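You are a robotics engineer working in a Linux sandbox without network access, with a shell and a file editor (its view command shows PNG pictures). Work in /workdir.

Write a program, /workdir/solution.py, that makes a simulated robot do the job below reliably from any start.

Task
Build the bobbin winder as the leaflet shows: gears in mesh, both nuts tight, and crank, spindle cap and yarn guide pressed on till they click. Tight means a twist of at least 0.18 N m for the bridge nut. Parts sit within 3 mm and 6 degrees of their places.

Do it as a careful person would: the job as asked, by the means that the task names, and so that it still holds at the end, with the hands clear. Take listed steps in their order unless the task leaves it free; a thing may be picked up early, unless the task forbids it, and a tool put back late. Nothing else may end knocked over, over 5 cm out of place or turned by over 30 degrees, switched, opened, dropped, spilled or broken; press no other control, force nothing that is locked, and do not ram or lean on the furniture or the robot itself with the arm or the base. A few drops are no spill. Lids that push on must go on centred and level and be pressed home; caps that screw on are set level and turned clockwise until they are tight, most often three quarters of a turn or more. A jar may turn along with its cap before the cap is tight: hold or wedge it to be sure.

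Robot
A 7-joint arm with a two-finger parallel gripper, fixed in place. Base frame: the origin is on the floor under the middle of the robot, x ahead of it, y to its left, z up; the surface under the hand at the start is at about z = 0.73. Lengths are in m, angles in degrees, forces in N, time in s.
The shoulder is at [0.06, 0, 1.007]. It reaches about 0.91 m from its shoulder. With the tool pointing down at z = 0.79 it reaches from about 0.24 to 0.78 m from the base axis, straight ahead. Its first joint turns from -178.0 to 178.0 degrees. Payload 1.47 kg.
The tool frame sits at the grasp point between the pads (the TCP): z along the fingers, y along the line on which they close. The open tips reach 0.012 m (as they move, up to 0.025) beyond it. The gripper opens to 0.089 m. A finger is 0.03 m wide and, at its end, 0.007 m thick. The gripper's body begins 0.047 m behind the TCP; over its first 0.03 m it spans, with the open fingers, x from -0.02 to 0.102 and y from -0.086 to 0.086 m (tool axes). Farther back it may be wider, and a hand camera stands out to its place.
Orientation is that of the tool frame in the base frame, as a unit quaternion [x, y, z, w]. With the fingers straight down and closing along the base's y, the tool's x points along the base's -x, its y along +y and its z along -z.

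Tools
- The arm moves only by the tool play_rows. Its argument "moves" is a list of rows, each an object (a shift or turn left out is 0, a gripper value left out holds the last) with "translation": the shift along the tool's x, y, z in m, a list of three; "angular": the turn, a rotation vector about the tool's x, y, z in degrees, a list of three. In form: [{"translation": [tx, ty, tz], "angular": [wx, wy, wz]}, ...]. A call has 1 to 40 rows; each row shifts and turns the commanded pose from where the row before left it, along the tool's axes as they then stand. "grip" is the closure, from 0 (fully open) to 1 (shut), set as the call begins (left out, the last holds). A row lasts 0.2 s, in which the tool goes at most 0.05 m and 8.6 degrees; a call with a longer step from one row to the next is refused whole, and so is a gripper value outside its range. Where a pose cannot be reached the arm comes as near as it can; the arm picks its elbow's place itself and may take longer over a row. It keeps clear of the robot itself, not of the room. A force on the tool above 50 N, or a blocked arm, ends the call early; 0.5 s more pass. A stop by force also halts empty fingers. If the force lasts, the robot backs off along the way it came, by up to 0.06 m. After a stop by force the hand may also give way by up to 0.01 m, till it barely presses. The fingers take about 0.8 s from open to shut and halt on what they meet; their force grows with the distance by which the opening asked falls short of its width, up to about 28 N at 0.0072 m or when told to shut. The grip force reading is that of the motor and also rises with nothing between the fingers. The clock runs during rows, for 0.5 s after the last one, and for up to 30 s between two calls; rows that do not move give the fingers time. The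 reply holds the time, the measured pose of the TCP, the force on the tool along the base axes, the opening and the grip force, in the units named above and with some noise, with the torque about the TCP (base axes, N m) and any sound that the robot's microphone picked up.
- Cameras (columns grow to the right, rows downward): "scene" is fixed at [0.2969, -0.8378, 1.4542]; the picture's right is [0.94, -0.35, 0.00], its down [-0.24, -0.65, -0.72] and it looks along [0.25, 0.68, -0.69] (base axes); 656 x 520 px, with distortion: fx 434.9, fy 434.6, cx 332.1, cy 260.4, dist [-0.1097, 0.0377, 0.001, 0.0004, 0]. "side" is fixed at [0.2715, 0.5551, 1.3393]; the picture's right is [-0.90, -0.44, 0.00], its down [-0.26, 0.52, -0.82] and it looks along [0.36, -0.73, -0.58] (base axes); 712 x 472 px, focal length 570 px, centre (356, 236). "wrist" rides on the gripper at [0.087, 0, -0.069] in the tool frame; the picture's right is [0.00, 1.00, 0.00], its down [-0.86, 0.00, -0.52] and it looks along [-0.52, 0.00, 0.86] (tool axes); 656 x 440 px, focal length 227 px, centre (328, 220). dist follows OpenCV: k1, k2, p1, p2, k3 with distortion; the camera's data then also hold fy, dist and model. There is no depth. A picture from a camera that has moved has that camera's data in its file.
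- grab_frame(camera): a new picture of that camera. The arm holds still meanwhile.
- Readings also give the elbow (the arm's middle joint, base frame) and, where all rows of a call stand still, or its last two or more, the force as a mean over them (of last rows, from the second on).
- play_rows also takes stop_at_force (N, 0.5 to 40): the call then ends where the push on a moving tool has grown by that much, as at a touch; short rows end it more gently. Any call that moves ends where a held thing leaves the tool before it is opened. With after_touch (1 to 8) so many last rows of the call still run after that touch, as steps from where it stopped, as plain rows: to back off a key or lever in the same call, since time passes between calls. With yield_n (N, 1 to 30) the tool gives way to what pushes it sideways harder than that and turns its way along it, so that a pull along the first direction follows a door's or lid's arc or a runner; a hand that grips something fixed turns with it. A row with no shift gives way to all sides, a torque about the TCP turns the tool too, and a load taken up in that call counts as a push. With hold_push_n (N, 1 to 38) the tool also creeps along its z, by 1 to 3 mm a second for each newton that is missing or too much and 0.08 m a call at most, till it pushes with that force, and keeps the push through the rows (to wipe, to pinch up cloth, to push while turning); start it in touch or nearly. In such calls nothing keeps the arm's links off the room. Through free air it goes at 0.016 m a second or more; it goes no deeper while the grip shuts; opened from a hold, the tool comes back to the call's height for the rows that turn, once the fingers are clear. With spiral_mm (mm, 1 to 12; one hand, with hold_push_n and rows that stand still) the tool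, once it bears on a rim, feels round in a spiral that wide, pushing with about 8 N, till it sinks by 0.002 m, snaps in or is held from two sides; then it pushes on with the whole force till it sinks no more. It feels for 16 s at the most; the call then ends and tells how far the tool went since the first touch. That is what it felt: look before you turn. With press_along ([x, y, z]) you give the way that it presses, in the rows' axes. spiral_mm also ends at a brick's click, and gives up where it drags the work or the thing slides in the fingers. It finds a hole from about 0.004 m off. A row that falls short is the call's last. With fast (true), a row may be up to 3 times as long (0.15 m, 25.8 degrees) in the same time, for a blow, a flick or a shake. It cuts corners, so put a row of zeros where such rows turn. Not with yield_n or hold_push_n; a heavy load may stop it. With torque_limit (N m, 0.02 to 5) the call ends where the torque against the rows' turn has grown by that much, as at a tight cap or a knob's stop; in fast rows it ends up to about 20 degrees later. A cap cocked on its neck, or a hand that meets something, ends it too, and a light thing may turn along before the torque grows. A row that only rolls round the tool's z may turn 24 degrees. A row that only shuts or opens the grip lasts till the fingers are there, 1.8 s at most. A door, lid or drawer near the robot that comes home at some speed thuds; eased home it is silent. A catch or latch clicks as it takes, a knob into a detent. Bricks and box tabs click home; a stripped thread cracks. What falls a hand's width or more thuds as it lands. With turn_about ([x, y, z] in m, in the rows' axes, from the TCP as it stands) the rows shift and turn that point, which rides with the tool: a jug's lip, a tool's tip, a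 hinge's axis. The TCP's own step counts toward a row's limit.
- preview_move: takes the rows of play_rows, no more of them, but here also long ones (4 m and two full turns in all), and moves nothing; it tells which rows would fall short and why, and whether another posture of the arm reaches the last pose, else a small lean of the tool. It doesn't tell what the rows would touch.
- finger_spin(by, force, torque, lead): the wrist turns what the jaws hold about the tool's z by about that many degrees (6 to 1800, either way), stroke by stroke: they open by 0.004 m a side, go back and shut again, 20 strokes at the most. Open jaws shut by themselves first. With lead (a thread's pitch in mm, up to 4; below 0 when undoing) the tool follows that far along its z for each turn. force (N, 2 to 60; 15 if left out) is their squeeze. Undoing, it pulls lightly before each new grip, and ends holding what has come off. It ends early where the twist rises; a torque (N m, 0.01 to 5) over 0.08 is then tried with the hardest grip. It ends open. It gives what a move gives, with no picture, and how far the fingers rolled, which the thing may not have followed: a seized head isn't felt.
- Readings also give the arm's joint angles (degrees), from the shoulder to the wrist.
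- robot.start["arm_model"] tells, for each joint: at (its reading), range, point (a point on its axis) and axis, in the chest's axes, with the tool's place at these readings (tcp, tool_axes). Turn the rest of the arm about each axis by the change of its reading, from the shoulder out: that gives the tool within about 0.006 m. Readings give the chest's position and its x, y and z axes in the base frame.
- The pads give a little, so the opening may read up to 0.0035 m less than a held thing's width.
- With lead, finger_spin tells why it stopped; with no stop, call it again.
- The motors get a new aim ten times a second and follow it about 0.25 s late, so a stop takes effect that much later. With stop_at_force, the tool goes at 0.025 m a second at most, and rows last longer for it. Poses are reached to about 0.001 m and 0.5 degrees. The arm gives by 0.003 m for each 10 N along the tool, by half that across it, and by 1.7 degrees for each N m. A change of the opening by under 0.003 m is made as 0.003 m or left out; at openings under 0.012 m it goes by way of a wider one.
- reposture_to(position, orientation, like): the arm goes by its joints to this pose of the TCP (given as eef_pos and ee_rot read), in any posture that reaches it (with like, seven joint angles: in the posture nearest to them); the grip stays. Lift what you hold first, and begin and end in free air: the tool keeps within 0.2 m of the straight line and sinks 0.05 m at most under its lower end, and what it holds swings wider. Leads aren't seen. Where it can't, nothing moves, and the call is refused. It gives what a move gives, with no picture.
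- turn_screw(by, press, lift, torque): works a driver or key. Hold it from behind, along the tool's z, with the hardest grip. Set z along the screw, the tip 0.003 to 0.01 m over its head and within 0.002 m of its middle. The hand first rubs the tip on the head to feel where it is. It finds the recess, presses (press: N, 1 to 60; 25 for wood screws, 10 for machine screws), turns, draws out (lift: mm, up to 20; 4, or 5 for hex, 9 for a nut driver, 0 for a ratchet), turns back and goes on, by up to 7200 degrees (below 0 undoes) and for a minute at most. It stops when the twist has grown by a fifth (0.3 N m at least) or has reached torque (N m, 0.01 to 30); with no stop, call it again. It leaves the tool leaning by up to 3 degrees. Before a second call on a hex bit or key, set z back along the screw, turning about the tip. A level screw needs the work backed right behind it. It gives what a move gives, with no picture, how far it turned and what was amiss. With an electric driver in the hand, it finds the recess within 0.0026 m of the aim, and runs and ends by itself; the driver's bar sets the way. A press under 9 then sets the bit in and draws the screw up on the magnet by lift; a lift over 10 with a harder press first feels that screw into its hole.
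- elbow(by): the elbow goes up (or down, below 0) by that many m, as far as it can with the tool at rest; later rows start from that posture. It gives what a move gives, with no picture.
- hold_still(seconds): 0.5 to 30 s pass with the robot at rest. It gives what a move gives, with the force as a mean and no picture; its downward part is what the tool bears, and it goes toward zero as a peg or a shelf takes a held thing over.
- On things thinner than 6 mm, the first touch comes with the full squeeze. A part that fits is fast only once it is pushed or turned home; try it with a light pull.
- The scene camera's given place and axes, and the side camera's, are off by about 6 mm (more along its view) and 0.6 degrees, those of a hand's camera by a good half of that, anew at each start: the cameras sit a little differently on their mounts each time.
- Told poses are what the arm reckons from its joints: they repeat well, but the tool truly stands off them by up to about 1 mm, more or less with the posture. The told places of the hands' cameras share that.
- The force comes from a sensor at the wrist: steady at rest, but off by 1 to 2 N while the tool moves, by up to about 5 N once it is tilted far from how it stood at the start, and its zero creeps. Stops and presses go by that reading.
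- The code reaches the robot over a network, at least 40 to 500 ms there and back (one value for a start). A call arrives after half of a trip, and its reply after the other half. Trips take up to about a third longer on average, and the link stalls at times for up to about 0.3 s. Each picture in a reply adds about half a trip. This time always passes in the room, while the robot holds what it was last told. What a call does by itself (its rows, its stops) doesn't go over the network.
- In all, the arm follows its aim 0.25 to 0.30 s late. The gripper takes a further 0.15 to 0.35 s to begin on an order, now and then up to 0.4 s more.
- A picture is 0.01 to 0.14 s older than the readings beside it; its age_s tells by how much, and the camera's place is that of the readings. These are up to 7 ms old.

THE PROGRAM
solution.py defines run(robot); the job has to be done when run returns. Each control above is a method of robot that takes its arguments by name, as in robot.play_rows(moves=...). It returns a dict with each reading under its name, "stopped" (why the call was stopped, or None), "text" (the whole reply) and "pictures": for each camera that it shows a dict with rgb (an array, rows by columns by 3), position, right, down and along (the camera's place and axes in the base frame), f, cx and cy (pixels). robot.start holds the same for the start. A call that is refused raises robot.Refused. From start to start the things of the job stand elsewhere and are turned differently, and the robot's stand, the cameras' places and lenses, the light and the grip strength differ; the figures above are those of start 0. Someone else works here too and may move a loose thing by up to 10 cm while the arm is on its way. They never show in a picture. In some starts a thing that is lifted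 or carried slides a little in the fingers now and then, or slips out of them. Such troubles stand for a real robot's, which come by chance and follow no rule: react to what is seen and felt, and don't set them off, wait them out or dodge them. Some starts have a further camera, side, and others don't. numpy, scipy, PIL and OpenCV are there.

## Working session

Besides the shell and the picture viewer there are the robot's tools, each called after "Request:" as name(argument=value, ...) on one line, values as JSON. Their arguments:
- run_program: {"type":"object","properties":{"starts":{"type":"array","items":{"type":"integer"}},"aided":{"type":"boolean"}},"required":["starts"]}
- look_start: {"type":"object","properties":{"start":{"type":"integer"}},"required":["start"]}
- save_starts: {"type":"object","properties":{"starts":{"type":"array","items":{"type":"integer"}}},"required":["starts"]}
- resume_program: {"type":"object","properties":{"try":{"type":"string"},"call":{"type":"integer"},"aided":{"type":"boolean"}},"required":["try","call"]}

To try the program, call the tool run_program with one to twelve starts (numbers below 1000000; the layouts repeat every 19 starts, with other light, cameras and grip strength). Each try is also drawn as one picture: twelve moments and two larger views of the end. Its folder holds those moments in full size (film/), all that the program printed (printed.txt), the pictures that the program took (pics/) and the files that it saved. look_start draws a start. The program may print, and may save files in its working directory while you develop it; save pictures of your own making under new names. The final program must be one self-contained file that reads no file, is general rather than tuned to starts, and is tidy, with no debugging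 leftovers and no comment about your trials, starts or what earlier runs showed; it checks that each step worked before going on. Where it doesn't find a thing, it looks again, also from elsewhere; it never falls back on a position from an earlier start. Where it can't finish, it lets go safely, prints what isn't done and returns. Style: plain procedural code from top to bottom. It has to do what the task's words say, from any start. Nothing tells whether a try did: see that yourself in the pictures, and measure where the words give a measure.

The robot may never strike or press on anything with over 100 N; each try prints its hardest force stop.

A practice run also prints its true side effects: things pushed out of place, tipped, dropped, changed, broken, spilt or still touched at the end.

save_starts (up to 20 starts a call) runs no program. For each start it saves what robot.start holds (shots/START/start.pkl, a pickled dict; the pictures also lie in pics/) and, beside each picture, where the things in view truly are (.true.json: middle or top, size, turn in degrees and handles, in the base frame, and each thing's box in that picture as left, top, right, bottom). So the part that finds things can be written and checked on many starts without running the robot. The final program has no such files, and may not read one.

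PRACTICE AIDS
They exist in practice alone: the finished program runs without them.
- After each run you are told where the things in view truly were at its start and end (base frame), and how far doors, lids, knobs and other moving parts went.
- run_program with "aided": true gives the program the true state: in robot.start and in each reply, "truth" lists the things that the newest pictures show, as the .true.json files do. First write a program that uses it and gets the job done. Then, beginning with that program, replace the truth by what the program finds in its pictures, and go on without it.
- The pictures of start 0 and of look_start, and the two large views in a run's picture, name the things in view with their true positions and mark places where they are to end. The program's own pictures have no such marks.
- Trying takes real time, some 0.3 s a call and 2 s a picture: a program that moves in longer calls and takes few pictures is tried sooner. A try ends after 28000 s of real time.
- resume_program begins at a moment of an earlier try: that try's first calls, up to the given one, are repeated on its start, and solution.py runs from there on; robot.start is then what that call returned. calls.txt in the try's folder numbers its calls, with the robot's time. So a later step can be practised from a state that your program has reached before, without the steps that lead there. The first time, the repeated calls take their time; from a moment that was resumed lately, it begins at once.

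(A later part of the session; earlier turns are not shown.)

Request:
run_program(starts=[146,147,148,149,150,151,152,153])

```text
start 146: the program ran to its end; ended at 1337 s after 815 calls; force stops 0; side effects: none; picture: runs/039_start146/film.png
truly, at the start (base frame, m): spindle gear middle [0.741, 0.21, 0.8], turned -12.0 degrees; double gear middle [0.615, 0.243, 0.748], turned 46.0 degrees; large gear middle [0.371, 0.106, 0.768], turned -147.0 degrees; spacer middle [0.6, 0.397, 0.749], turned -13.0 degrees; spacer middle [0.651, 0.381, 0.749], turned -144.0 degrees; bridge middle [0.669, 0.048, 0.735], turned -90.0 degrees; drive collar middle [0.457, 0.008, 0.736], turned 14.0 degrees; wooden bobbin middle [0.618, -0.228, 0.763], turned -20.0 degrees; tension disc middle [0.822, -0.305, 0.734], turned 128.0 degrees; tension weight middle [0.372, -0.325, 0.739], turned 98.0 degrees; bridge nut middle [0.591, -0.444, 0.736], turned -108.0 degrees; bridge nut middle [0.551, -0.293, 0.736], turned 81.0 degrees; crank middle [0.54, -0.374, 0.741], turned 164.0 degrees; spindle cap middle [0.399, -0.218, 0.739], turned 104.0 degrees; yarn guide middle [0.381, -0.02, 0.738], turned 167.0 degrees; winder base middle [0.563, 0.01, 0.766], turned -90.0 degrees
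truly, at the end (base frame, m): spindle gear middle [0.563, -0.03, 0.81], turned -15.0 degrees; double gear middle [0.563, 0.022, 0.758], turned 26.0 degrees; large gear middle [0.563, 0.083, 0.778], turned -150.0 degrees; spacer middle [0.562, -0.072, 0.759], turned 17.0 degrees; spacer middle [0.562, 0.145, 0.759], turned -39.0 degrees; bridge middle [0.563, 0.037, 0.783], turned -90.0 degrees; drive collar middle [0.563, -0.03, 0.798], turned -32.0 degrees; wooden bobbin middle [0.563, -0.03, 0.837], turned -5.0 degrees; tension disc middle [0.535, -0.12, 0.774], turned -128.0 degrees; tension weight middle [0.535, -0.12, 0.788], turned 98.0 degrees; bridge nut middle [0.563, -0.072, 0.794], turned -148.0 degrees; bridge nut middle [0.563, 0.145, 0.794], turned 115.0 degrees; crank middle [0.563, 0.063, 0.826], turned -89.0 degrees; spindle cap middle [0.563, -0.03, 0.88], turned 133.0 degrees; yarn guide middle [0.591, -0.12, 0.775], turned 43.0 degrees; winder base middle [0.563, 0.01, 0.766], turned -90.0 degrees
Beginning again: the crank slipped out of the fingers.
Beginning again: the tension disc slipped out of the fingers.
Beginning again: the yarn guide needed a second look.
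The bobbin winder is built.

start 147: the program ran to its end; ended at 1553 s after 724 calls; force stops 0; side effects: none; picture: runs/039_start147/film.png
truly, at the start (base frame, m): spindle gear middle [0.446, 0.381, 0.8], turned 62.0 degrees; double gear middle [0.425, 0.467, 0.748], turned -176.0 degrees; large gear middle [0.41, 0.255, 0.768], turned 92.0 degrees; spacer middle [0.548, 0.491, 0.749], turned -163.0 degrees; spacer middle [0.58, 0.417, 0.749], turned -88.0 degrees; bridge middle [0.692, 0.243, 0.735], turned -108.0 degrees; drive collar middle [0.596, -0.065, 0.736], turned -32.0 degrees; wooden bobbin middle [0.74, -0.079, 0.763], turned 134.0 degrees; tension disc middle [0.454, 0.168, 0.734], turned 19.0 degrees; tension weight middle [0.757, -0.149, 0.739], turned 115.0 degrees; bridge nut middle [0.472, -0.087, 0.736], turned 108.0 degrees; bridge nut middle [0.483, -0.145, 0.736], turned -139.0 degrees; crank middle [0.847, -0.117, 0.741], turned 24.0 degrees; spindle cap middle [0.436, 0.063, 0.739], turned -162.0 degrees; yarn guide middle [0.543, -0.268, 0.738], turned -114.0 degrees; winder base middle [0.563, 0.21, 0.766], turned -90.0 degrees
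truly, at the end (base frame, m): spindle gear middle [0.561, 0.169, 0.81], turned -13.0 degrees; double gear middle [0.561, 0.222, 0.758], turned 179.0 degrees; large gear middle [0.562, 0.282, 0.778], turned 88.0 degrees; spacer middle [0.561, 0.128, 0.759], turned -149.0 degrees; spacer middle [0.562, 0.344, 0.759], turned -45.0 degrees; bridge middle [0.561, 0.237, 0.783], turned -91.0 degrees; drive collar middle [0.561, 0.169, 0.798], turned 26.0 degrees; wooden bobbin middle [0.561, 0.17, 0.837], turned 148.0 degrees; tension disc middle [0.532, 0.08, 0.774], turned -41.0 degrees; tension weight middle [0.532, 0.08, 0.788], turned 144.0 degrees; bridge nut middle [0.563, 0.345, 0.794], turned 81.0 degrees; bridge nut middle [0.56, 0.128, 0.794], turned -75.0 degrees; crank middle [0.562, 0.262, 0.826], turned -91.0 degrees; spindle cap middle [0.561, 0.169, 0.88], turned -160.0 degrees; yarn guide middle [0.588, 0.08, 0.775], turned -19.0 degrees; winder base middle [0.561, 0.21, 0.766], turned -91.0 degrees
truly, parts that move: light switch rocker turns from -7 (shut) to 7 (open) degrees: 7 at the start, 7 to 7 on the way, 7 at the end
Beginning again: the nut needed a second look.
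Beginning again: the yarn guide needed a second look.
The bobbin winder is built.

start 148: the program ran to its end; ended at 1350 s after 747 calls; force stops 0; side effects: none; picture: runs/039_start148/film.png
truly, at the start (base frame, m): spindle gear middle [0.397, 0.434, 0.8], turned 141.0 degrees; double gear middle [0.781, 0.401, 0.748], turned -129.0 degrees; large gear middle [0.478, 0.23, 0.768], turned 71.0 degrees; spacer middle [0.591, 0.464, 0.749], turned 37.0 degrees; spacer middle [0.633, 0.307, 0.749], turned 2.0 degrees; bridge middle [0.749, 0.071, 0.735], turned -92.0 degrees; drive collar middle [0.539, -0.349, 0.736], turned 171.0 degrees; wooden bobbin middle [0.739, -0.329, 0.763], turned 5.0 degrees; tension disc middle [0.431, -0.016, 0.734], turned 152.0 degrees; tension weight middle [0.617, -0.283, 0.739], turned -90.0 degrees; bridge nut middle [0.644, -0.15, 0.736], turned -87.0 degrees; bridge nut middle [0.848, -0.15, 0.736], turned -38.0 degrees; crank middle [0.491, -0.263, 0.741], turned 122.0 degrees; spindle cap middle [0.519, -0.027, 0.739], turned 0.0 degrees; yarn guide middle [0.696, 0.02, 0.738], turned 30.0 degrees
truly, at the end (base frame, m): spindle gear middle [0.612, 0.019, 0.81], turned 75.0 degrees; double gear middle [0.612, 0.072, 0.758], turned -143.0 degrees; large gear middle [0.613, 0.132, 0.778], turned 46.0 degrees; spacer middle [0.612, -0.023, 0.759], turned 52.0 degrees; spacer middle [0.613, 0.194, 0.759], turned 62.0 degrees; bridge middle [0.612, 0.085, 0.783], turned -91.0 degrees; drive collar middle [0.612, 0.019, 0.798], turned -160.0 degrees; wooden bobbin middle [0.612, 0.019, 0.837], turned 35.0 degrees; tension disc middle [0.583, -0.07, 0.774], turned -179.0 degrees; tension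 weight middle [0.583, -0.07, 0.788], turned -61.0 degrees; bridge nut middle [0.613, 0.195, 0.794], turned -114.0 degrees; bridge nut middle [0.612, -0.022, 0.794], turned -137.0 degrees; crank middle [0.613, 0.112, 0.826], turned -90.0 degrees; spindle cap middle [0.612, 0.019, 0.88], turned -1.0 degrees; yarn guide middle [0.639, -0.07, 0.775], turned -64.0 degrees; winder base middle [0.612, 0.06, 0.766], turned -90.0 degrees
Beginning again: the spindle cap needed a second look.
Beginning again: the yarn guide needed a second look.
The bobbin winder is built.

start 149: the program ran to its end; ended at 1632 s after 750 calls; force stops 0; side effects: none; picture: runs/039_start149/film.png
truly, at the start (base frame, m): spindle gear middle [0.653, 0.303, 0.8], turned 1.0 degrees; double gear middle [0.623, 0.227, 0.748], turned -179.0 degrees; large gear middle [0.488, 0.289, 0.768], turned -16.0 degrees; spacer middle [0.718, 0.174, 0.749], turned -142.0 degrees; spacer middle [0.658, 0.357, 0.749], turned 24.0 degrees; bridge middle [0.652, -0.013, 0.735], turned -89.0 degrees; drive collar middle [0.509, -0.392, 0.736], turned -132.0 degrees; wooden bobbin middle [0.782, -0.445, 0.763], turned 104.0 degrees; tension disc middle [0.759, -0.262, 0.734], turned -157.0 degrees; tension weight middle [0.52, -0.302, 0.739], turned 74.0 degrees; bridge nut middle [0.648, -0.324, 0.736], turned 84.0 degrees; bridge nut middle [0.345, -0.394, 0.736], turned 65.0 degrees; crank middle [0.396, -0.153, 0.741], turned 130.0 degrees; spindle cap middle [0.495, -0.252, 0.739], turned 87.0 degrees; yarn guide middle [0.742, -0.065, 0.738], turned 132.0 degrees; winder base middle [0.563, 0.01, 0.766], turned -90.0 degrees
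truly, at the end (base frame, m): spindle gear middle [0.563, -0.03, 0.81], turned -34.0 degrees; double gear middle [0.563, 0.022, 0.758], turned 163.0 degrees; large gear middle [0.562, 0.082, 0.778], turned -35.0 degrees; spacer middle [0.562, 0.146, 0.759], turned -67.0 degrees; spacer middle [0.563, -0.071, 0.759], turned 54.0 degrees; bridge middle [0.562, 0.037, 0.783], turned -90.0 degrees; drive collar middle [0.563, -0.03, 0.798], turned -147.0 degrees; wooden bobbin middle [0.563, -0.03, 0.837], turned 131.0 degrees; tension disc middle [0.535, -0.12, 0.774], turned -112.0 degrees; tension weight middle [0.535, -0.12, 0.788], turned 104.0 degrees; bridge nut middle [0.562, 0.145, 0.794], turned 87.0 degrees; bridge nut middle [0.563, -0.072, 0.794], turned -34.0 degrees; crank middle [0.562, 0.062, 0.826], turned -91.0 degrees; spindle cap middle [0.563, -0.03, 0.88], turned 117.0 degrees; yarn guide middle [0.591, -0.12, 0.775], turned 42.0 degrees; winder base middle [0.562, 0.01, 0.766], turned -90.0 degrees
truly, parts that move: light switch rocker turns from -7 (shut) to 7 (open) degrees: 7 at the start, 7 to 7 on the way, 7 at the end
Beginning again: something is no longer where it was.
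Beginning again: the yarn guide needed a second look.
The bobbin winder is built.

start 150: the program ran to its end; ended at 1340 s after 714 calls; force stops 0; side effects: none; picture: runs/039_start150/film.png
truly, at the start (base frame, m): spindle gear middle [0.748, 0.38, 0.8], turned 7.0 degrees; double gear middle [0.644, 0.413, 0.748], turned 101.0 degrees; large gear middle [0.414, 0.11, 0.768], turned -79.0 degrees; spacer middle [0.511, 0.227, 0.749], turned 159.0 degrees; spacer middle [0.587, 0.302, 0.749], turned 84.0 degrees; bridge middle [0.668, 0.001, 0.735], turned -94.0 degrees; drive collar middle [0.423, -0.151, 0.736], turned -175.0 degrees; wooden bobbin middle [0.446, -0.029, 0.763], turned -172.0 degrees; tension disc middle [0.393, -0.266, 0.734], turned 53.0 degrees; tension weight middle [0.651, -0.28, 0.739], turned 64.0 degrees; bridge nut middle [0.707, -0.262, 0.736], turned -47.0 degrees; bridge nut middle [0.79, -0.33, 0.736], turned -70.0 degrees; crank middle [0.726, -0.195, 0.741], turned 95.0 degrees; spindle cap middle [0.599, -0.195, 0.739], turned 128.0 degrees; yarn guide middle [0.576, -0.274, 0.738], turned -20.0 degrees; winder base middle [0.563, 0.01, 0.766], turned -90.0 degrees
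truly, at the end (base frame, m): spindle gear middle [0.562, -0.031, 0.81], turned -100.0 degrees; double gear middle [0.562, 0.022, 0.758], turned 84.0 degrees; large gear middle [0.563, 0.082, 0.778], turned -88.0 degrees; spacer middle [0.562, 0.145, 0.759], turned -141.0 degrees; spacer middle [0.561, -0.072, 0.759], turned 114.0 degrees; bridge middle [0.562, 0.036, 0.783], turned -90.0 degrees; drive collar middle [0.562, -0.03, 0.798], turned -143.0 degrees; wooden bobbin middle [0.563, -0.03, 0.837], turned -158.0 degrees; tension disc middle [0.533, -0.12, 0.774], turned 91.0 degrees; tension weight middle [0.534, -0.12, 0.788], turned 79.0 degrees; bridge nut middle [0.563, 0.145, 0.794], turned 46.0 degrees; bridge nut middle [0.562, -0.072, 0.794], turned -141.0 degrees; crank middle [0.562, 0.062, 0.826], turned -91.0 degrees; spindle cap middle [0.562, -0.031, 0.88], turned 143.0 degrees; yarn guide middle [0.59, -0.12, 0.775], turned -64.0 degrees; winder base middle [0.562, 0.01, 0.766], turned -90.0 degrees
Beginning again: the yarn guide needed a second look.
The bobbin winder is built.

start 151: the program ran to its end; ended at 1449 s after 760 calls; force stops 0; side effects: none; picture: runs/039_start151/film.png
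truly, at the start (base frame, m): spindle gear middle [0.529, 0.341, 0.8], turned -65.0 degrees; double gear middle [0.285, 0.246, 0.748], turned -25.0 degrees; large gear middle [0.684, 0.411, 0.769], turned 31.0 degrees; spacer middle [0.388, 0.236, 0.749], turned -99.0 degrees; spacer middle [0.647, 0.301, 0.749], turned 2.0 degrees; bridge middle [0.689, 0.129, 0.735], turned -104.0 degrees; drive collar middle [0.827, -0.209, 0.736], turned -109.0 degrees; wooden bobbin middle [0.607, -0.349, 0.763], turned 59.0 degrees; tension disc middle [0.679, -0.26, 0.734], turned 6.0 degrees; tension weight middle [0.612, -0.257, 0.739], turned -24.0 degrees; bridge nut middle [0.527, -0.29, 0.736], turned 177.0 degrees; bridge nut middle [0.587, -0.193, 0.736], turned -126.0 degrees; crank middle [0.505, -0.385, 0.741], turned 10.0 degrees; spindle cap middle [0.398, -0.177, 0.739], turned -13.0 degrees; yarn guide middle [0.509, -0.168, 0.738], turned -116.0 degrees; locking pin middle [0.496, 0.553, 0.758], turned -90.0 degrees
truly, at the end (base frame, m): spindle gear middle [0.563, 0.02, 0.81], turned -125.0 degrees; double gear middle [0.563, 0.072, 0.758], turned -51.0 degrees; large gear middle [0.563, 0.132, 0.778], turned 7.0 degrees; spacer middle [0.563, -0.022, 0.759], turned -69.0 degrees; spacer middle [0.563, 0.196, 0.759], turned 62.0 degrees; bridge middle [0.562, 0.087, 0.783], turned -90.0 degrees; drive collar middle [0.563, 0.019, 0.798], turned -90.0 degrees; wooden bobbin middle [0.564, 0.02, 0.837], turned 88.0 degrees; tension disc middle [0.535, -0.07, 0.774], turned 63.0 degrees; tension weight middle [0.535, -0.07, 0.788], turned 6.0 degrees; bridge nut middle [0.563, -0.022, 0.794], turned -177.0 degrees; bridge nut middle [0.563, 0.195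, 0.794], turned -167.0 degrees; crank middle [0.563, 0.112, 0.826], turned -91.0 degrees; spindle cap middle [0.563, 0.02, 0.88], turned 24.0 degrees; yarn guide middle [0.591, -0.07, 0.775], turned -94.0 degrees; winder base middle [0.563, 0.06, 0.766], turned -90.0 degrees
truly, parts that move: light switch rocker turns from -7 (shut) to 7 (open) degrees: 7 at the start, 7 to 7 on the way, 7 at the end
Beginning again: something is no longer where it was.
Beginning again: the yarn guide needed a second look.
The bobbin winder is built.

start 152: the program ran to its end; ended at 1374 s after 701 calls; force stops 0; side effects: none; picture: runs/039_start152/film.png
truly, at the start (base frame, m): spindle gear middle [0.881, 0.115, 0.8], turned -85.0 degrees; double gear middle [0.657, 0.035, 0.748], turned 17.0 degrees; large gear middle [0.547, 0.18, 0.77], turned -1.0 degrees; spacer middle [0.743, -0.128, 0.749], turned 8.0 degrees; spacer middle [0.452, -0.125, 0.749], turned -8.0 degrees; bridge middle [0.677, -0.189, 0.735], turned 85.0 degrees; drive collar middle [0.613, -0.415, 0.736], turned -91.0 degrees; wooden bobbin middle [0.548, -0.513, 0.763], turned 70.0 degrees; tension disc middle [0.43, -0.558, 0.734], turned 52.0 degrees; tension weight middle [0.496, -0.397, 0.739], turned 40.0 degrees; bridge nut middle [0.424, -0.194, 0.736], turned 1.0 degrees; bridge nut middle [0.368, -0.321, 0.736], turned -118.0 degrees; crank middle [0.381, -0.427, 0.741], turned 21.0 degrees; spindle cap middle [0.56, -0.459, 0.739], turned -166.0 degrees; yarn guide middle [0.639, -0.496, 0.738], turned 14.0 degrees; winder base middle [0.563, -0.19, 0.766], turned -90.0 degrees
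truly, at the end (base frame, m): spindle gear middle [0.563, -0.231, 0.81], turned 166.0 degrees; double gear middle [0.563, -0.178, 0.758], turned 22.0 degrees; large gear middle [0.562, -0.118, 0.778], turned -37.0 degrees; spacer middle [0.562, -0.272, 0.759], turned 128.0 degrees; spacer middle [0.563, -0.055, 0.759], turned -83.0 degrees; bridge middle [0.562, -0.163, 0.783], turned -90.0 degrees; drive collar middle [0.563, -0.231, 0.798], turned -91.0 degrees; wooden bobbin middle [0.563, -0.231, 0.837], turned 84.0 degrees; tension disc middle [0.534, -0.32, 0.774], turned 37.0 degrees; tension weight middle [0.534, -0.32, 0.788], turned 54.0 degrees; bridge nut middle [0.562, -0.055, 0.794], turned 33.0 degrees; bridge nut middle [0.562, -0.272, 0.794], turned -129.0 degrees; crank middle [0.563, -0.138, 0.826], turned -89.0 degrees; spindle cap middle [0.563, -0.231, 0.88], turned -145.0 degrees; yarn guide middle [0.59, -0.32, 0.775], turned -109.0 degrees; winder base middle [0.562, -0.19, 0.766], turned -90.0 degrees
Beginning again: the yarn guide needed a second look.
The bobbin winder is built.

start 153: the program ran to its end; ended at 1575 s after 770 calls; force stops 0; side effects: none; picture: runs/039_start153/film.png
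truly, at the start (base frame, m): spindle gear middle [0.457, -0.043, 0.8], turned -110.0 degrees; double gear middle [0.729, 0.145, 0.748], turned -88.0 degrees; large gear middle [0.488, 0.25, 0.768], turned 28.0 degrees; spacer middle [0.743, 0.074, 0.749], turned -129.0 degrees; spacer middle [0.643, 0.411, 0.749], turned -100.0 degrees; bridge middle [0.702, -0.091, 0.735], turned -89.0 degrees; drive collar middle [0.593, -0.269, 0.736], turned 131.0 degrees; wooden bobbin middle [0.742, -0.431, 0.763], turned -158.0 degrees; tension disc middle [0.596, -0.448, 0.734], turned -66.0 degrees; tension weight middle [0.619, -0.35, 0.739], turned 38.0 degrees; bridge nut middle [0.502, -0.131, 0.736], turned 11.0 degrees; bridge nut middle [0.835, -0.287, 0.736], turned -141.0 degrees; crank middle [0.45, -0.411, 0.741], turned 160.0 degrees; spindle cap middle [0.504, -0.346, 0.739], turned -52.0 degrees; yarn guide middle [0.42, -0.288, 0.738], turned -147.0 degrees
truly, at the end (base frame, m): spindle gear middle [0.613, -0.08, 0.81], turned -139.0 degrees; double gear middle [0.612, -0.028, 0.758], turned -95.0 degrees; large gear middle [0.613, 0.032, 0.778], turned 0.0 degrees; spacer middle [0.613, 0.096, 0.759], turned -39.0 degrees; spacer middle [0.613, -0.122, 0.759], turned -70.0 degrees; bridge middle [0.613, -0.013, 0.783], turned -90.0 degrees; drive collar middle [0.613, -0.081, 0.798], turned 124.0 degrees; wooden bobbin middle [0.613, -0.081, 0.837], turned -141.0 degrees; tension disc middle [0.585, -0.17, 0.774], turned -21.0 degrees; tension weight middle [0.585, -0.17, 0.788], turned 48.0 degrees; bridge nut middle [0.613, 0.095, 0.794], turned 13.0 degrees; bridge nut middle [0.613, -0.122, 0.794], turned 147.0 degrees; crank middle [0.613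, 0.012, 0.826], turned -91.0 degrees; spindle cap middle [0.613, -0.08, 0.88], turned -22.0 degrees; yarn guide middle [0.641, -0.17, 0.775], turned -108.0 degrees; winder base middle [0.613, -0.04, 0.766], turned -90.0 degrees
Beginning again: the tension disc needed a second look.
Beginning again: the yarn guide needed a second look.
Beginning again: something is no longer where it was.
The bobbin winder is built.
```

```bash
cd /workdir; md5sum solution.py
```

```text
e373b688820cb50ee1f1a88a090c1d78  solution.py
```

View /workdir/runs/039_start146/film.png

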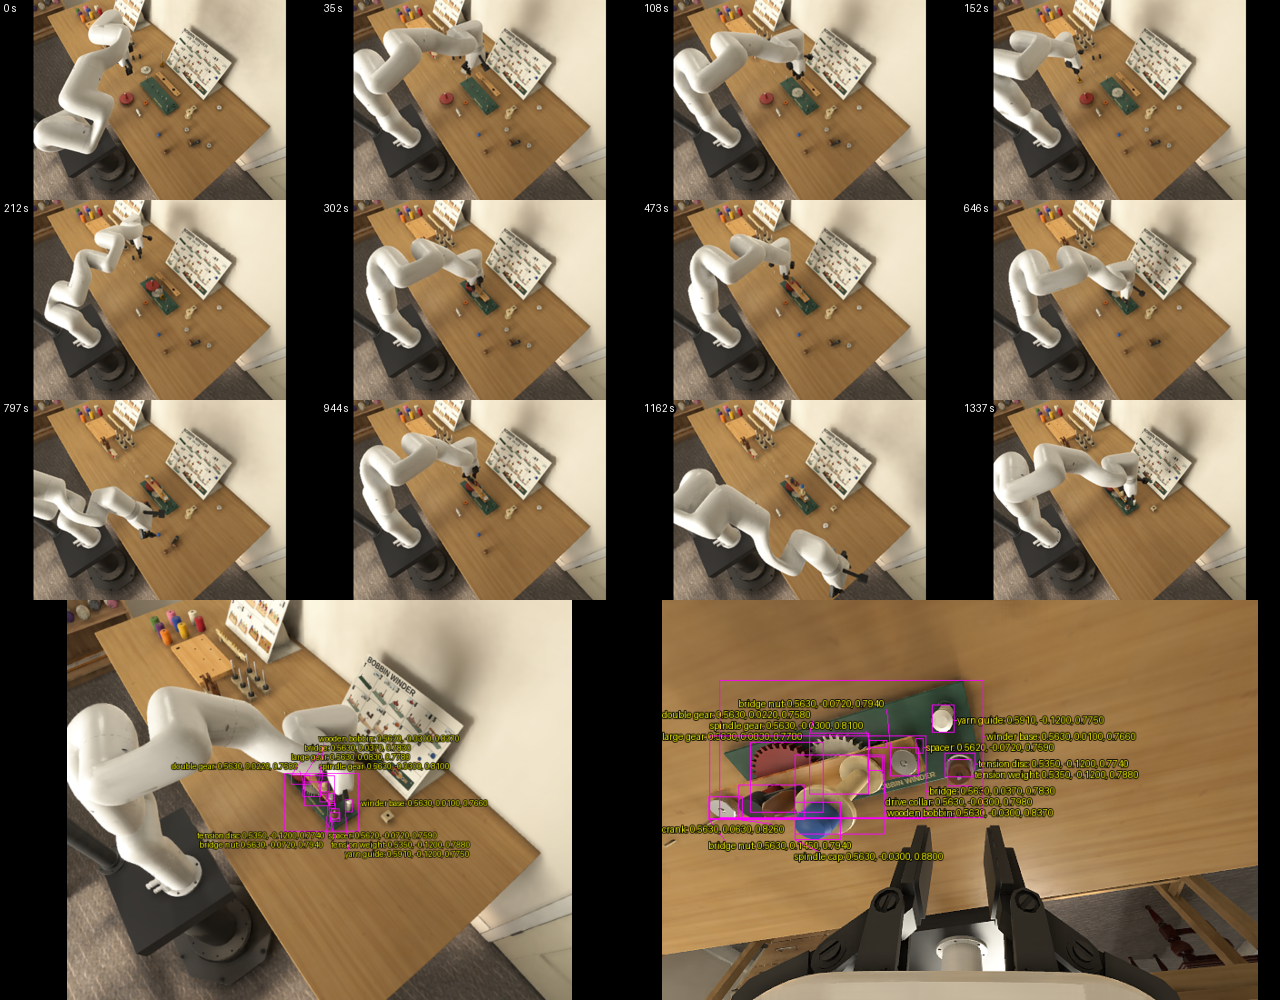

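Request:
run_program(starts=[154,155,156,157,158,159,160,161])

```text
start 154: the program ran to its end; ended at 1800 s after 1036 calls; force stops 0; side effects: none; picture: runs/040_start154/film.png
truly, at the start (base frame, m): spindle gear middle [0.391, 0.195, 0.8], turned -68.0 degrees; double gear middle [0.559, 0.312, 0.748], turned -75.0 degrees; large gear middle [0.354, 0.096, 0.768], turned -8.0 degrees; spacer middle [0.554, 0.204, 0.749], turned 141.0 degrees; spacer middle [0.612, 0.23, 0.749], turned 20.0 degrees; bridge middle [0.697, -0.028, 0.735], turned 76.0 degrees; drive collar middle [0.813, -0.325, 0.736], turned 161.0 degrees; wooden bobbin middle [0.666, -0.469, 0.763], turned -177.0 degrees; tension disc middle [0.624, -0.208, 0.734], turned -99.0 degrees; tension weight middle [0.686, -0.317, 0.739], turned 117.0 degrees; bridge nut middle [0.576, -0.368, 0.736], turned 176.0 degrees; bridge nut middle [0.442, -0.216, 0.736], turned -64.0 degrees; crank middle [0.447, -0.013, 0.741], turned 112.0 degrees; spindle cap middle [0.503, -0.358, 0.739], turned -129.0 degrees; yarn guide middle [0.515, -0.195, 0.738], turned -8.0 degrees; winder base middle [0.563, 0.01, 0.766], turned -90.0 degrees
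truly, at the end (base frame, m): spindle gear middle [0.563, -0.03, 0.81], turned -125.0 degrees; double gear middle [0.562, 0.022, 0.758], turned -98.0 degrees; large gear middle [0.563, 0.082, 0.778], turned -17.0 degrees; spacer middle [0.562, 0.145, 0.759], turned -148.0 degrees; spacer middle [0.563, -0.072, 0.759], turned 50.0 degrees; bridge middle [0.562, 0.036, 0.783], turned -90.0 degrees; drive collar middle [0.564, -0.031, 0.798], turned 113.0 degrees; wooden bobbin middle [0.564, -0.03, 0.837], turned -102.0 degrees; tension disc middle [0.535, -0.12, 0.774], turned -68.0 degrees; tension weight middle [0.534, -0.12, 0.788], turned 131.0 degrees; bridge nut middle [0.563, -0.072, 0.794], turned -180.0 degrees; bridge nut middle [0.563, 0.145, 0.794], turned -41.0 degrees; crank middle [0.563, 0.062, 0.826], turned -90.0 degrees; spindle cap middle [0.563, -0.03, 0.88], turned -92.0 degrees; yarn guide middle [0.591, -0.12, 0.775], turned -83.0 degrees; winder base middle [0.563, 0.01, 0.766], turned -90.0 degrees
truly, parts that move: light switch rocker turns from -7 (shut) to 7 (open) degrees: 7 at the start, 7 to 7 on the way, 7 at the end
Beginning again: the double gear slipped out of the fingers.
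Beginning again: the spindle gear doesn't go home.
Beginning again: the spindle gear slipped out of the fingers.
Beginning again: the crank slipped out of the fingers.
One view is left out: the arm refused a move (it found no way there; nothing moved).
Beginning again: the tension disc slipped out of the fingers.
The bobbin winder is built.

start 155: the program ran to its end; ended at 1676 s after 1043 calls; force stops 0; side effects: none; picture: runs/040_start155/film.png
truly, at the start (base frame, m): spindle gear middle [0.419, 0.386, 0.8], turned -87.0 degrees; double gear middle [0.398, 0.084, 0.748], turned -57.0 degrees; large gear middle [0.454, 0.272, 0.768], turned -50.0 degrees; spacer middle [0.696, 0.346, 0.749], turned -131.0 degrees; spacer middle [0.72, 0.076, 0.749], turned 114.0 degrees; bridge middle [0.657, 0.044, 0.735], turned -86.0 degrees; drive collar middle [0.702, -0.115, 0.736], turned -67.0 degrees; wooden bobbin middle [0.637, -0.295, 0.763], turned 4.0 degrees; tension disc middle [0.745, -0.27, 0.734], turned 41.0 degrees; tension weight middle [0.502, -0.287, 0.739], turned 125.0 degrees; bridge nut middle [0.437, -0.221, 0.736], turned -150.0 degrees; bridge nut middle [0.522, -0.23, 0.736], turned -154.0 degrees; crank middle [0.381, -0.049, 0.741], turned -110.0 degrees; spindle cap middle [0.612, -0.238, 0.739], turned 135.0 degrees; yarn guide middle [0.863, -0.305, 0.738], turned -106.0 degrees; winder base middle [0.563, 0.01, 0.766], turned -90.0 degrees
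truly, at the end (base frame, m): spindle gear middle [0.563, -0.03, 0.81], turned 102.0 degrees; double gear middle [0.563, 0.022, 0.758], turned -72.0 degrees; large gear middle [0.563, 0.082, 0.778], turned -64.0 degrees; spacer middle [0.563, -0.071, 0.759], turned -98.0 degrees; spacer middle [0.563, 0.145, 0.759], turned -155.0 degrees; bridge middle [0.562, 0.037, 0.783], turned -90.0 degrees; drive collar middle [0.563, -0.031, 0.798], turned -24.0 degrees; wooden bobbin middle [0.563, -0.03, 0.837], turned 34.0 degrees; tension disc middle [0.535, -0.12, 0.774], turned 86.0 degrees; tension weight middle [0.535, -0.12, 0.788], turned 171.0 degrees; bridge nut middle [0.563, -0.072, 0.794], turned -161.0 degrees; bridge nut middle [0.563, 0.145, 0.794], turned 163.0 degrees; crank middle [0.563, 0.062, 0.826], turned -90.0 degrees; spindle cap middle [0.563, -0.03, 0.88], turned 162.0 degrees; yarn guide middle [0.591, -0.12, 0.775], turned -87.0 degrees; winder base middle [0.563, 0.01, 0.766], turned -90.0 degrees
Beginning again: the spindle gear slipped out of the fingers.
Beginning again: the spindle gear slipped out of the fingers.
Beginning again: the spindle gear slipped out of the fingers.
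Beginning again: the bridge slipped out of the fingers.
Beginning again: the bridge slipped out of the fingers.
The bobbin winder is built.

start 156: the program ran to its end; ended at 1307 s after 734 calls; force stops 0; side effects: none; picture: runs/040_start156/film.png
truly, at the start (base frame, m): spindle gear middle [0.515, 0.126, 0.8], turned 55.0 degrees; double gear middle [0.663, 0.055, 0.748], turned 24.0 degrees; large gear middle [0.338, 0.094, 0.768], turned 24.0 degrees; spacer middle [0.772, 0.056, 0.749], turned -17.0 degrees; spacer middle [0.683, 0.247, 0.749], turned -13.0 degrees; bridge middle [0.732, -0.139, 0.735], turned -97.0 degrees; drive collar middle [0.419, -0.548, 0.736], turned -107.0 degrees; wooden bobbin middle [0.635, -0.577, 0.763], turned -110.0 degrees; tension disc middle [0.773, -0.438, 0.734], turned 133.0 degrees; tension weight middle [0.35, -0.522, 0.739], turned 52.0 degrees; bridge nut middle [0.414, -0.125, 0.736], turned -134.0 degrees; bridge nut middle [0.589, -0.679, 0.736], turned 161.0 degrees; crank middle [0.531, -0.417, 0.741], turned 22.0 degrees; spindle cap middle [0.317, -0.339, 0.739], turned 150.0 degrees; yarn guide middle [0.71, -0.326, 0.738], turned 50.0 degrees
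truly, at the end (base frame, m): spindle gear middle [0.562, -0.23, 0.81], turned 14.0 degrees; double gear middle [0.563, -0.178, 0.758], turned -2.0 degrees; large gear middle [0.563, -0.118, 0.778], turned -10.0 degrees; spacer middle [0.563, -0.055, 0.759], turned -107.0 degrees; spacer middle [0.563, -0.272, 0.759], turned 32.0 degrees; bridge middle [0.562, -0.163, 0.783], turned -90.0 degrees; drive collar middle [0.563, -0.23, 0.798], turned -78.0 degrees; wooden bobbin middle [0.563, -0.23, 0.837], turned -155.0 degrees; tension disc middle [0.534, -0.32, 0.774], turned 58.0 degrees; tension weight middle [0.534, -0.32, 0.788], turned 82.0 degrees; bridge nut middle [0.563, -0.055, 0.794], turned -85.0 degrees; bridge nut middle [0.562, -0.272, 0.794], turned 119.0 degrees; crank middle [0.563, -0.138, 0.826], turned -89.0 degrees; spindle cap middle [0.562, -0.23, 0.88], turned -178.0 degrees; yarn guide middle [0.59, -0.32, 0.775], turned -132.0 degrees; winder base middle [0.562, -0.19, 0.766], turned -90.0 degrees
The bobbin winder is built.

start 157: the program ran to its end; ended at 1616 s after 733 calls; force stops 0; side effects: none; picture: runs/040_start157/film.png
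truly, at the start (base frame, m): spindle gear middle [0.468, 0.402, 0.8], turned -175.0 degrees; double gear middle [0.689, 0.347, 0.748], turned -155.0 degrees; large gear middle [0.427, 0.156, 0.768], turned -108.0 degrees; spacer middle [0.719, 0.191, 0.749], turned -50.0 degrees; spacer middle [0.713, 0.474, 0.749], turned -90.0 degrees; bridge middle [0.683, 0.038, 0.735], turned 87.0 degrees; drive collar middle [0.461, 0.035, 0.736], turned 7.0 degrees; wooden bobbin middle [0.632, -0.162, 0.763], turned -7.0 degrees; tension disc middle [0.518, -0.094, 0.734], turned -63.0 degrees; tension weight middle [0.47, -0.159, 0.739], turned -156.0 degrees; bridge nut middle [0.531, -0.246, 0.736], turned -28.0 degrees; bridge nut middle [0.7, -0.209, 0.736], turned 25.0 degrees; crank middle [0.733, -0.286, 0.741], turned -145.0 degrees; spindle cap middle [0.42, -0.117, 0.739], turned -35.0 degrees; yarn guide middle [0.387, -0.06, 0.738], turned -95.0 degrees
truly, at the end (base frame, m): spindle gear middle [0.563, 0.07, 0.81], turned 142.0 degrees; double gear middle [0.563, 0.122, 0.758], turned 152.0 degrees; large gear middle [0.563, 0.182, 0.778], turned -110.0 degrees; spacer middle [0.563, 0.245, 0.759], turned 24.0 degrees; spacer middle [0.562, 0.028, 0.759], turned -75.0 degrees; bridge middle [0.563, 0.137, 0.783], turned -90.0 degrees; drive collar middle [0.563, 0.07, 0.798], turned 38.0 degrees; wooden bobbin middle [0.563, 0.07, 0.837], turned 23.0 degrees; tension disc middle [0.534, -0.02, 0.774], turned -48.0 degrees; tension weight middle [0.535, -0.02, 0.788], turned -141.0 degrees; bridge nut middle [0.563, 0.028, 0.794], turned 40.0 degrees; bridge nut middle [0.563, 0.245, 0.794], turned 133.0 degrees; crank middle [0.562, 0.162, 0.826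], turned -91.0 degrees; spindle cap middle [0.563, 0.07, 0.88], turned -10.0 degrees; yarn guide middle [0.591, -0.02, 0.775], turned -93.0 degrees; winder base middle [0.563, 0.11, 0.766], turned -90.0 degrees
truly, parts that move: light switch rocker turns from -7 (shut) to 7 (open) degrees: 7 at the start, 7 to 7 on the way, 7 at the end
Beginning again: the yarn guide needed a second look.
The bobbin winder is built.

start 158: the program ran to its end; ended at 1328 s after 774 calls; force stops 0; side effects: none; picture: runs/040_start158/film.png
truly, at the start (base frame, m): spindle gear middle [0.472, 0.347, 0.8], turned -23.0 degrees; double gear middle [0.707, 0.549, 0.748], turned -97.0 degrees; large gear middle [0.424, 0.154, 0.768], turned -79.0 degrees; spacer middle [0.562, 0.455, 0.749], turned -145.0 degrees; spacer middle [0.632, 0.401, 0.749], turned -156.0 degrees; bridge middle [0.69, 0.091, 0.735], turned -72.0 degrees; drive collar middle [0.629, -0.343, 0.736], turned -95.0 degrees; wooden bobbin middle [0.561, -0.135, 0.763], turned 37.0 degrees; tension disc middle [0.549, -0.275, 0.734], turned -83.0 degrees; tension weight middle [0.625, -0.141, 0.739], turned -59.0 degrees; bridge nut middle [0.699, -0.357, 0.736], turned 75.0 degrees; bridge nut middle [0.394, -0.166, 0.736], turned -174.0 degrees; crank middle [0.466, -0.136, 0.741], turned 89.0 degrees; spindle cap middle [0.663, -0.279, 0.739], turned -135.0 degrees; yarn guide middle [0.742, -0.117, 0.738], turned -19.0 degrees; winder base middle [0.563, 0.11, 0.766], turned -90.0 degrees
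truly, at the end (base frame, m): spindle gear middle [0.563, 0.07, 0.81], turned -66.0 degrees; double gear middle [0.563, 0.122, 0.758], turned -98.0 degrees; large gear middle [0.563, 0.182, 0.778], turned -88.0 degrees; spacer middle [0.563, 0.029, 0.759], turned -130.0 degrees; spacer middle [0.563, 0.246, 0.759], turned -96.0 degrees; bridge middle [0.563, 0.136, 0.783], turned -90.0 degrees; drive collar middle [0.563, 0.069, 0.798], turned -52.0 degrees; wooden bobbin middle [0.563, 0.07, 0.837], turned 67.0 degrees; tension disc middle [0.535, -0.02, 0.774], turned -68.0 degrees; tension weight middle [0.535, -0.02, 0.788], turned -44.0 degrees; bridge nut middle [0.563, 0.028, 0.794], turned 123.0 degrees; bridge nut middle [0.563, 0.245, 0.794], turned -122.0 degrees; crank middle [0.563, 0.162, 0.826], turned -89.0 degrees; spindle cap middle [0.563, 0.07, 0.88], turned -105.0 degrees; yarn guide middle [0.591, -0.02, 0.775], turned -50.0 degrees; winder base middle [0.563, 0.11, 0.766], turned -90.0 degrees
truly, parts that move: light switch rocker turns from -7 (shut) to 7 (open) degrees: 7 at the start, 7 to 7 on the way, 7 at the end
Beginning again: something is no longer where it was.
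Beginning again: the yarn guide needed a second look.
The bobbin winder is built.

start 159: the program ran to its end; ended at 1283 s after 702 calls; force stops 0; side effects: none; picture: runs/040_start159/film.png
truly, at the start (base frame, m): spindle gear middle [0.787, 0.47, 0.8], turned 137.0 degrees; double gear middle [0.64, 0.337, 0.748], turned 9.0 degrees; large gear middle [0.431, 0.323, 0.768], turned -98.0 degrees; spacer middle [0.561, 0.401, 0.749], turned -4.0 degrees; spacer middle [0.705, 0.24, 0.749], turned -167.0 degrees; bridge middle [0.673, 0.046, 0.735], turned -87.0 degrees; drive collar middle [0.636, -0.178, 0.736], turned 50.0 degrees; wooden bobbin middle [0.645, -0.3, 0.763], turned -23.0 degrees; tension disc middle [0.413, -0.174, 0.734], turned -2.0 degrees; tension weight middle [0.718, -0.41, 0.739], turned 152.0 degrees; bridge nut middle [0.724, -0.115, 0.736], turned -68.0 degrees; bridge nut middle [0.523, -0.316, 0.736], turned 23.0 degrees; crank middle [0.539, -0.147, 0.741], turned -30.0 degrees; spindle cap middle [0.416, -0.027, 0.739], turned 96.0 degrees; yarn guide middle [0.592, -0.235, 0.738], turned -73.0 degrees; winder base middle [0.563, 0.06, 0.766], turned -90.0 degrees
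truly, at the end (base frame, m): spindle gear middle [0.563, 0.02, 0.81], turned 104.0 degrees; double gear middle [0.563, 0.072, 0.758], turned -1.0 degrees; large gear middle [0.563, 0.132, 0.778], turned -129.0 degrees; spacer middle [0.563, -0.021, 0.759], turned 11.0 degrees; spacer middle [0.563, 0.196, 0.759], turned -92.0 degrees; bridge middle [0.564, 0.087, 0.783], turned -90.0 degrees; drive collar middle [0.563, 0.019, 0.798], turned 6.0 degrees; wooden bobbin middle [0.563, 0.02, 0.837], turned 6.0 degrees; tension disc middle [0.535, -0.07, 0.774], turned 27.0 degrees; tension weight middle [0.536, -0.07, 0.788], turned -162.0 degrees; bridge nut middle [0.563, 0.195, 0.794], turned -5.0 degrees; bridge nut middle [0.563, -0.022, 0.794], turned 26.0 degrees; crank middle [0.563, 0.112, 0.826], turned -89.0 degrees; spindle cap middle [0.563, 0.02, 0.88], turned 96.0 degrees; yarn guide middle [0.591, -0.07, 0.775], turned -86.0 degrees; winder base middle [0.563, 0.06, 0.766], turned -90.0 degrees
truly, parts that move: light switch rocker turns from -7 (shut) to 7 (open) degrees: 7 at the start, 7 to 7 on the way, 7 at the end
One view is left out: there is no free way for the arm.
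One view is left out: there is no free way for the arm.
One view is left out: there is no free way for the arm.
One view is left out: there is no free way for the arm.
One view is left out: there is no free way for the arm.
One view is left out: there is no free way for the arm.
One view is left out: there is no free way for the arm.
One view is left out: there is no free way for the arm.
One view is left out: there is no free way for the arm.
Beginning again: the table can't be looked over.
Beginning again: the yarn guide needed a second look.
The bobbin winder is built.

start 160: the program ran to its end; ended at 2130 s after 1218 calls; force stops 0; side effects: none; picture: runs/040_start160/film.png
truly, at the start (base frame, m): spindle gear middle [0.474, 0.406, 0.8], turned 82.0 degrees; double gear middle [0.362, 0.128, 0.748], turned -32.0 degrees; large gear middle [0.593, 0.293, 0.768], turned -85.0 degrees; spacer middle [0.701, 0.271, 0.749], turned -157.0 degrees; spacer middle [0.676, 0.432, 0.749], turned -76.0 degrees; bridge middle [0.7, 0.045, 0.735], turned -98.0 degrees; drive collar middle [0.463, -0.359, 0.736], turned 3.0 degrees; wooden bobbin middle [0.405, 0.01, 0.763], turned 5.0 degrees; tension disc middle [0.751, -0.342, 0.734], turned -97.0 degrees; tension weight middle [0.382, -0.439, 0.739], turned 13.0 degrees; bridge nut middle [0.713, -0.242, 0.736], turned 107.0 degrees; bridge nut middle [0.337, -0.381, 0.736], turned -68.0 degrees; crank middle [0.683, -0.442, 0.741], turned 34.0 degrees; spindle cap middle [0.615, -0.464, 0.739], turned -49.0 degrees; yarn guide middle [0.591, -0.315, 0.738], turned -101.0 degrees
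truly, at the end (base frame, m): spindle gear middle [0.562, -0.031, 0.81], turned 7.0 degrees; double gear middle [0.562, 0.022, 0.758], turned -44.0 degrees; large gear middle [0.562, 0.082, 0.778], turned -115.0 degrees; spacer middle [0.562, 0.145, 0.759], turned -97.0 degrees; spacer middle [0.562, -0.072, 0.759], turned -137.0 degrees; bridge middle [0.563, 0.037, 0.783], turned -90.0 degrees; drive collar middle [0.562, -0.031, 0.798], turned 110.0 degrees; wooden bobbin middle [0.562, -0.031, 0.837], turned 10.0 degrees; tension disc middle [0.534, -0.119, 0.774], turned -97.0 degrees; tension weight middle [0.382, -0.439, 0.739], turned 13.0 degrees; bridge nut middle [0.562, 0.145, 0.794], turned 127.0 degrees; bridge nut middle [0.562, -0.072, 0.794], turned -63.0 degrees; crank middle [0.563, 0.062, 0.826], turned -90.0 degrees; spindle cap middle [0.562, -0.031, 0.88], turned 21.0 degrees; yarn guide middle [0.57, -0.134, 0.748], turned -143.0 degrees; winder base middle [0.562, 0.01, 0.766], turned -90.0 degrees
truly, parts that move: light switch rocker turns from -7 (shut) to 7 (open) degrees: 7 at the start, 7 to 7 on the way, 7 at the end
Beginning again: the crank slipped out of the fingers.
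Beginning again: the yarn guide slipped out of the fingers.
Beginning again: the yarn guide can't be reached.
Beginning again: the yarn guide can't be reached.
Beginning again: the yarn guide can't be reached.
Beginning again: the yarn guide can't be reached.
Beginning again: the yarn guide can't be reached.
Beginning again: the yarn guide can't be reached.
Beginning again: the yarn guide can't be reached.
Beginning again: the yarn guide can't be reached.
Beginning again: the yarn guide can't be reached.
Beginning again: the yarn guide can't be reached.
Beginning again: the yarn guide can't be reached.
Not done: yarn guide, tension weight.

start 161: the program ran to its end; ended at 1516 s after 719 calls; force stops 0; side effects: none; picture: runs/040_start161/film.png
truly, at the start (base frame, m): spindle gear middle [0.831, 0.373, 0.8], turned -68.0 degrees; double gear middle [0.383, 0.086, 0.748], turned 54.0 degrees; large gear middle [0.646, 0.367, 0.769], turned -178.0 degrees; spacer middle [0.526, 0.229, 0.749], turned -59.0 degrees; spacer middle [0.442, 0.364, 0.749], turned 157.0 degrees; bridge middle [0.673, -0.001, 0.735], turned 82.0 degrees; drive collar middle [0.439, -0.029, 0.736], turned -106.0 degrees; wooden bobbin middle [0.407, -0.169, 0.763], turned 33.0 degrees; tension disc middle [0.708, -0.292, 0.734], turned -6.0 degrees; tension weight middle [0.556, -0.366, 0.739], turned -60.0 degrees; bridge nut middle [0.477, -0.088, 0.736], turned 94.0 degrees; bridge nut middle [0.513, -0.423, 0.736], turned -135.0 degrees; crank middle [0.689, -0.357, 0.741], turned -169.0 degrees; spindle cap middle [0.546, -0.221, 0.739], turned 136.0 degrees; yarn guide middle [0.537, -0.311, 0.738], turned -108.0 degrees; locking pin middle [0.496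, 0.503, 0.758], turned -90.0 degrees
truly, at the end (base frame, m): spindle gear middle [0.563, -0.03, 0.81], turned -95.0 degrees; double gear middle [0.563, 0.022, 0.758], turned 45.0 degrees; large gear middle [0.563, 0.082, 0.778], turned 164.0 degrees; spacer middle [0.563, 0.146, 0.759], turned 0.0 degrees; spacer middle [0.563, -0.071, 0.759], turned 172.0 degrees; bridge middle [0.563, 0.037, 0.783], turned -90.0 degrees; drive collar middle [0.563, -0.03, 0.798], turned -91.0 degrees; wooden bobbin middle [0.563, -0.03, 0.837], turned 63.0 degrees; tension disc middle [0.535, -0.12, 0.774], turned 54.0 degrees; tension weight middle [0.535, -0.12, 0.788], turned -26.0 degrees; bridge nut middle [0.563, 0.145, 0.794], turned 101.0 degrees; bridge nut middle [0.563, -0.072, 0.794], turned -175.0 degrees; crank middle [0.563, 0.062, 0.826], turned -90.0 degrees; spindle cap middle [0.563, -0.03, 0.88], turned 166.0 degrees; yarn guide middle [0.591, -0.12, 0.775], turned -64.0 degrees; winder base middle [0.563, 0.01, 0.766], turned -90.0 degrees
Beginning again: something is no longer where it was.
The bobbin winder is built.
```

```bash
cd /workdir; ls runs/040_start160 runs/040_start160/film; ls runs/040_start160/pics | tail -8; tail -5 runs/040_start160/calls.txt | cut -c1-300
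```

```text
runs/040_start160:
calls.txt
film
film.png
pics
printed.txt
solution.py

runs/040_start160/film:
00_0s.png
01_46s.png
02_124s.png
03_198s.png
04_313s.png
05_487s.png
06_743s.png
07_920s.png
08_1137s.png
09_1400s.png
10_1721s.png
11_2130s.png
988_wrist.json
988_wrist.png
991_wrist.json
991_wrist.png
994_wrist.json
994_wrist.png
997_wrist.json
997_wrist.png
1213 2124.3 s play_rows
1214 2126.1 s play_rows
1215 2127.3 s play_rows
1216 2128.7 s play_rows
1217 2130.4 s play_rows
```

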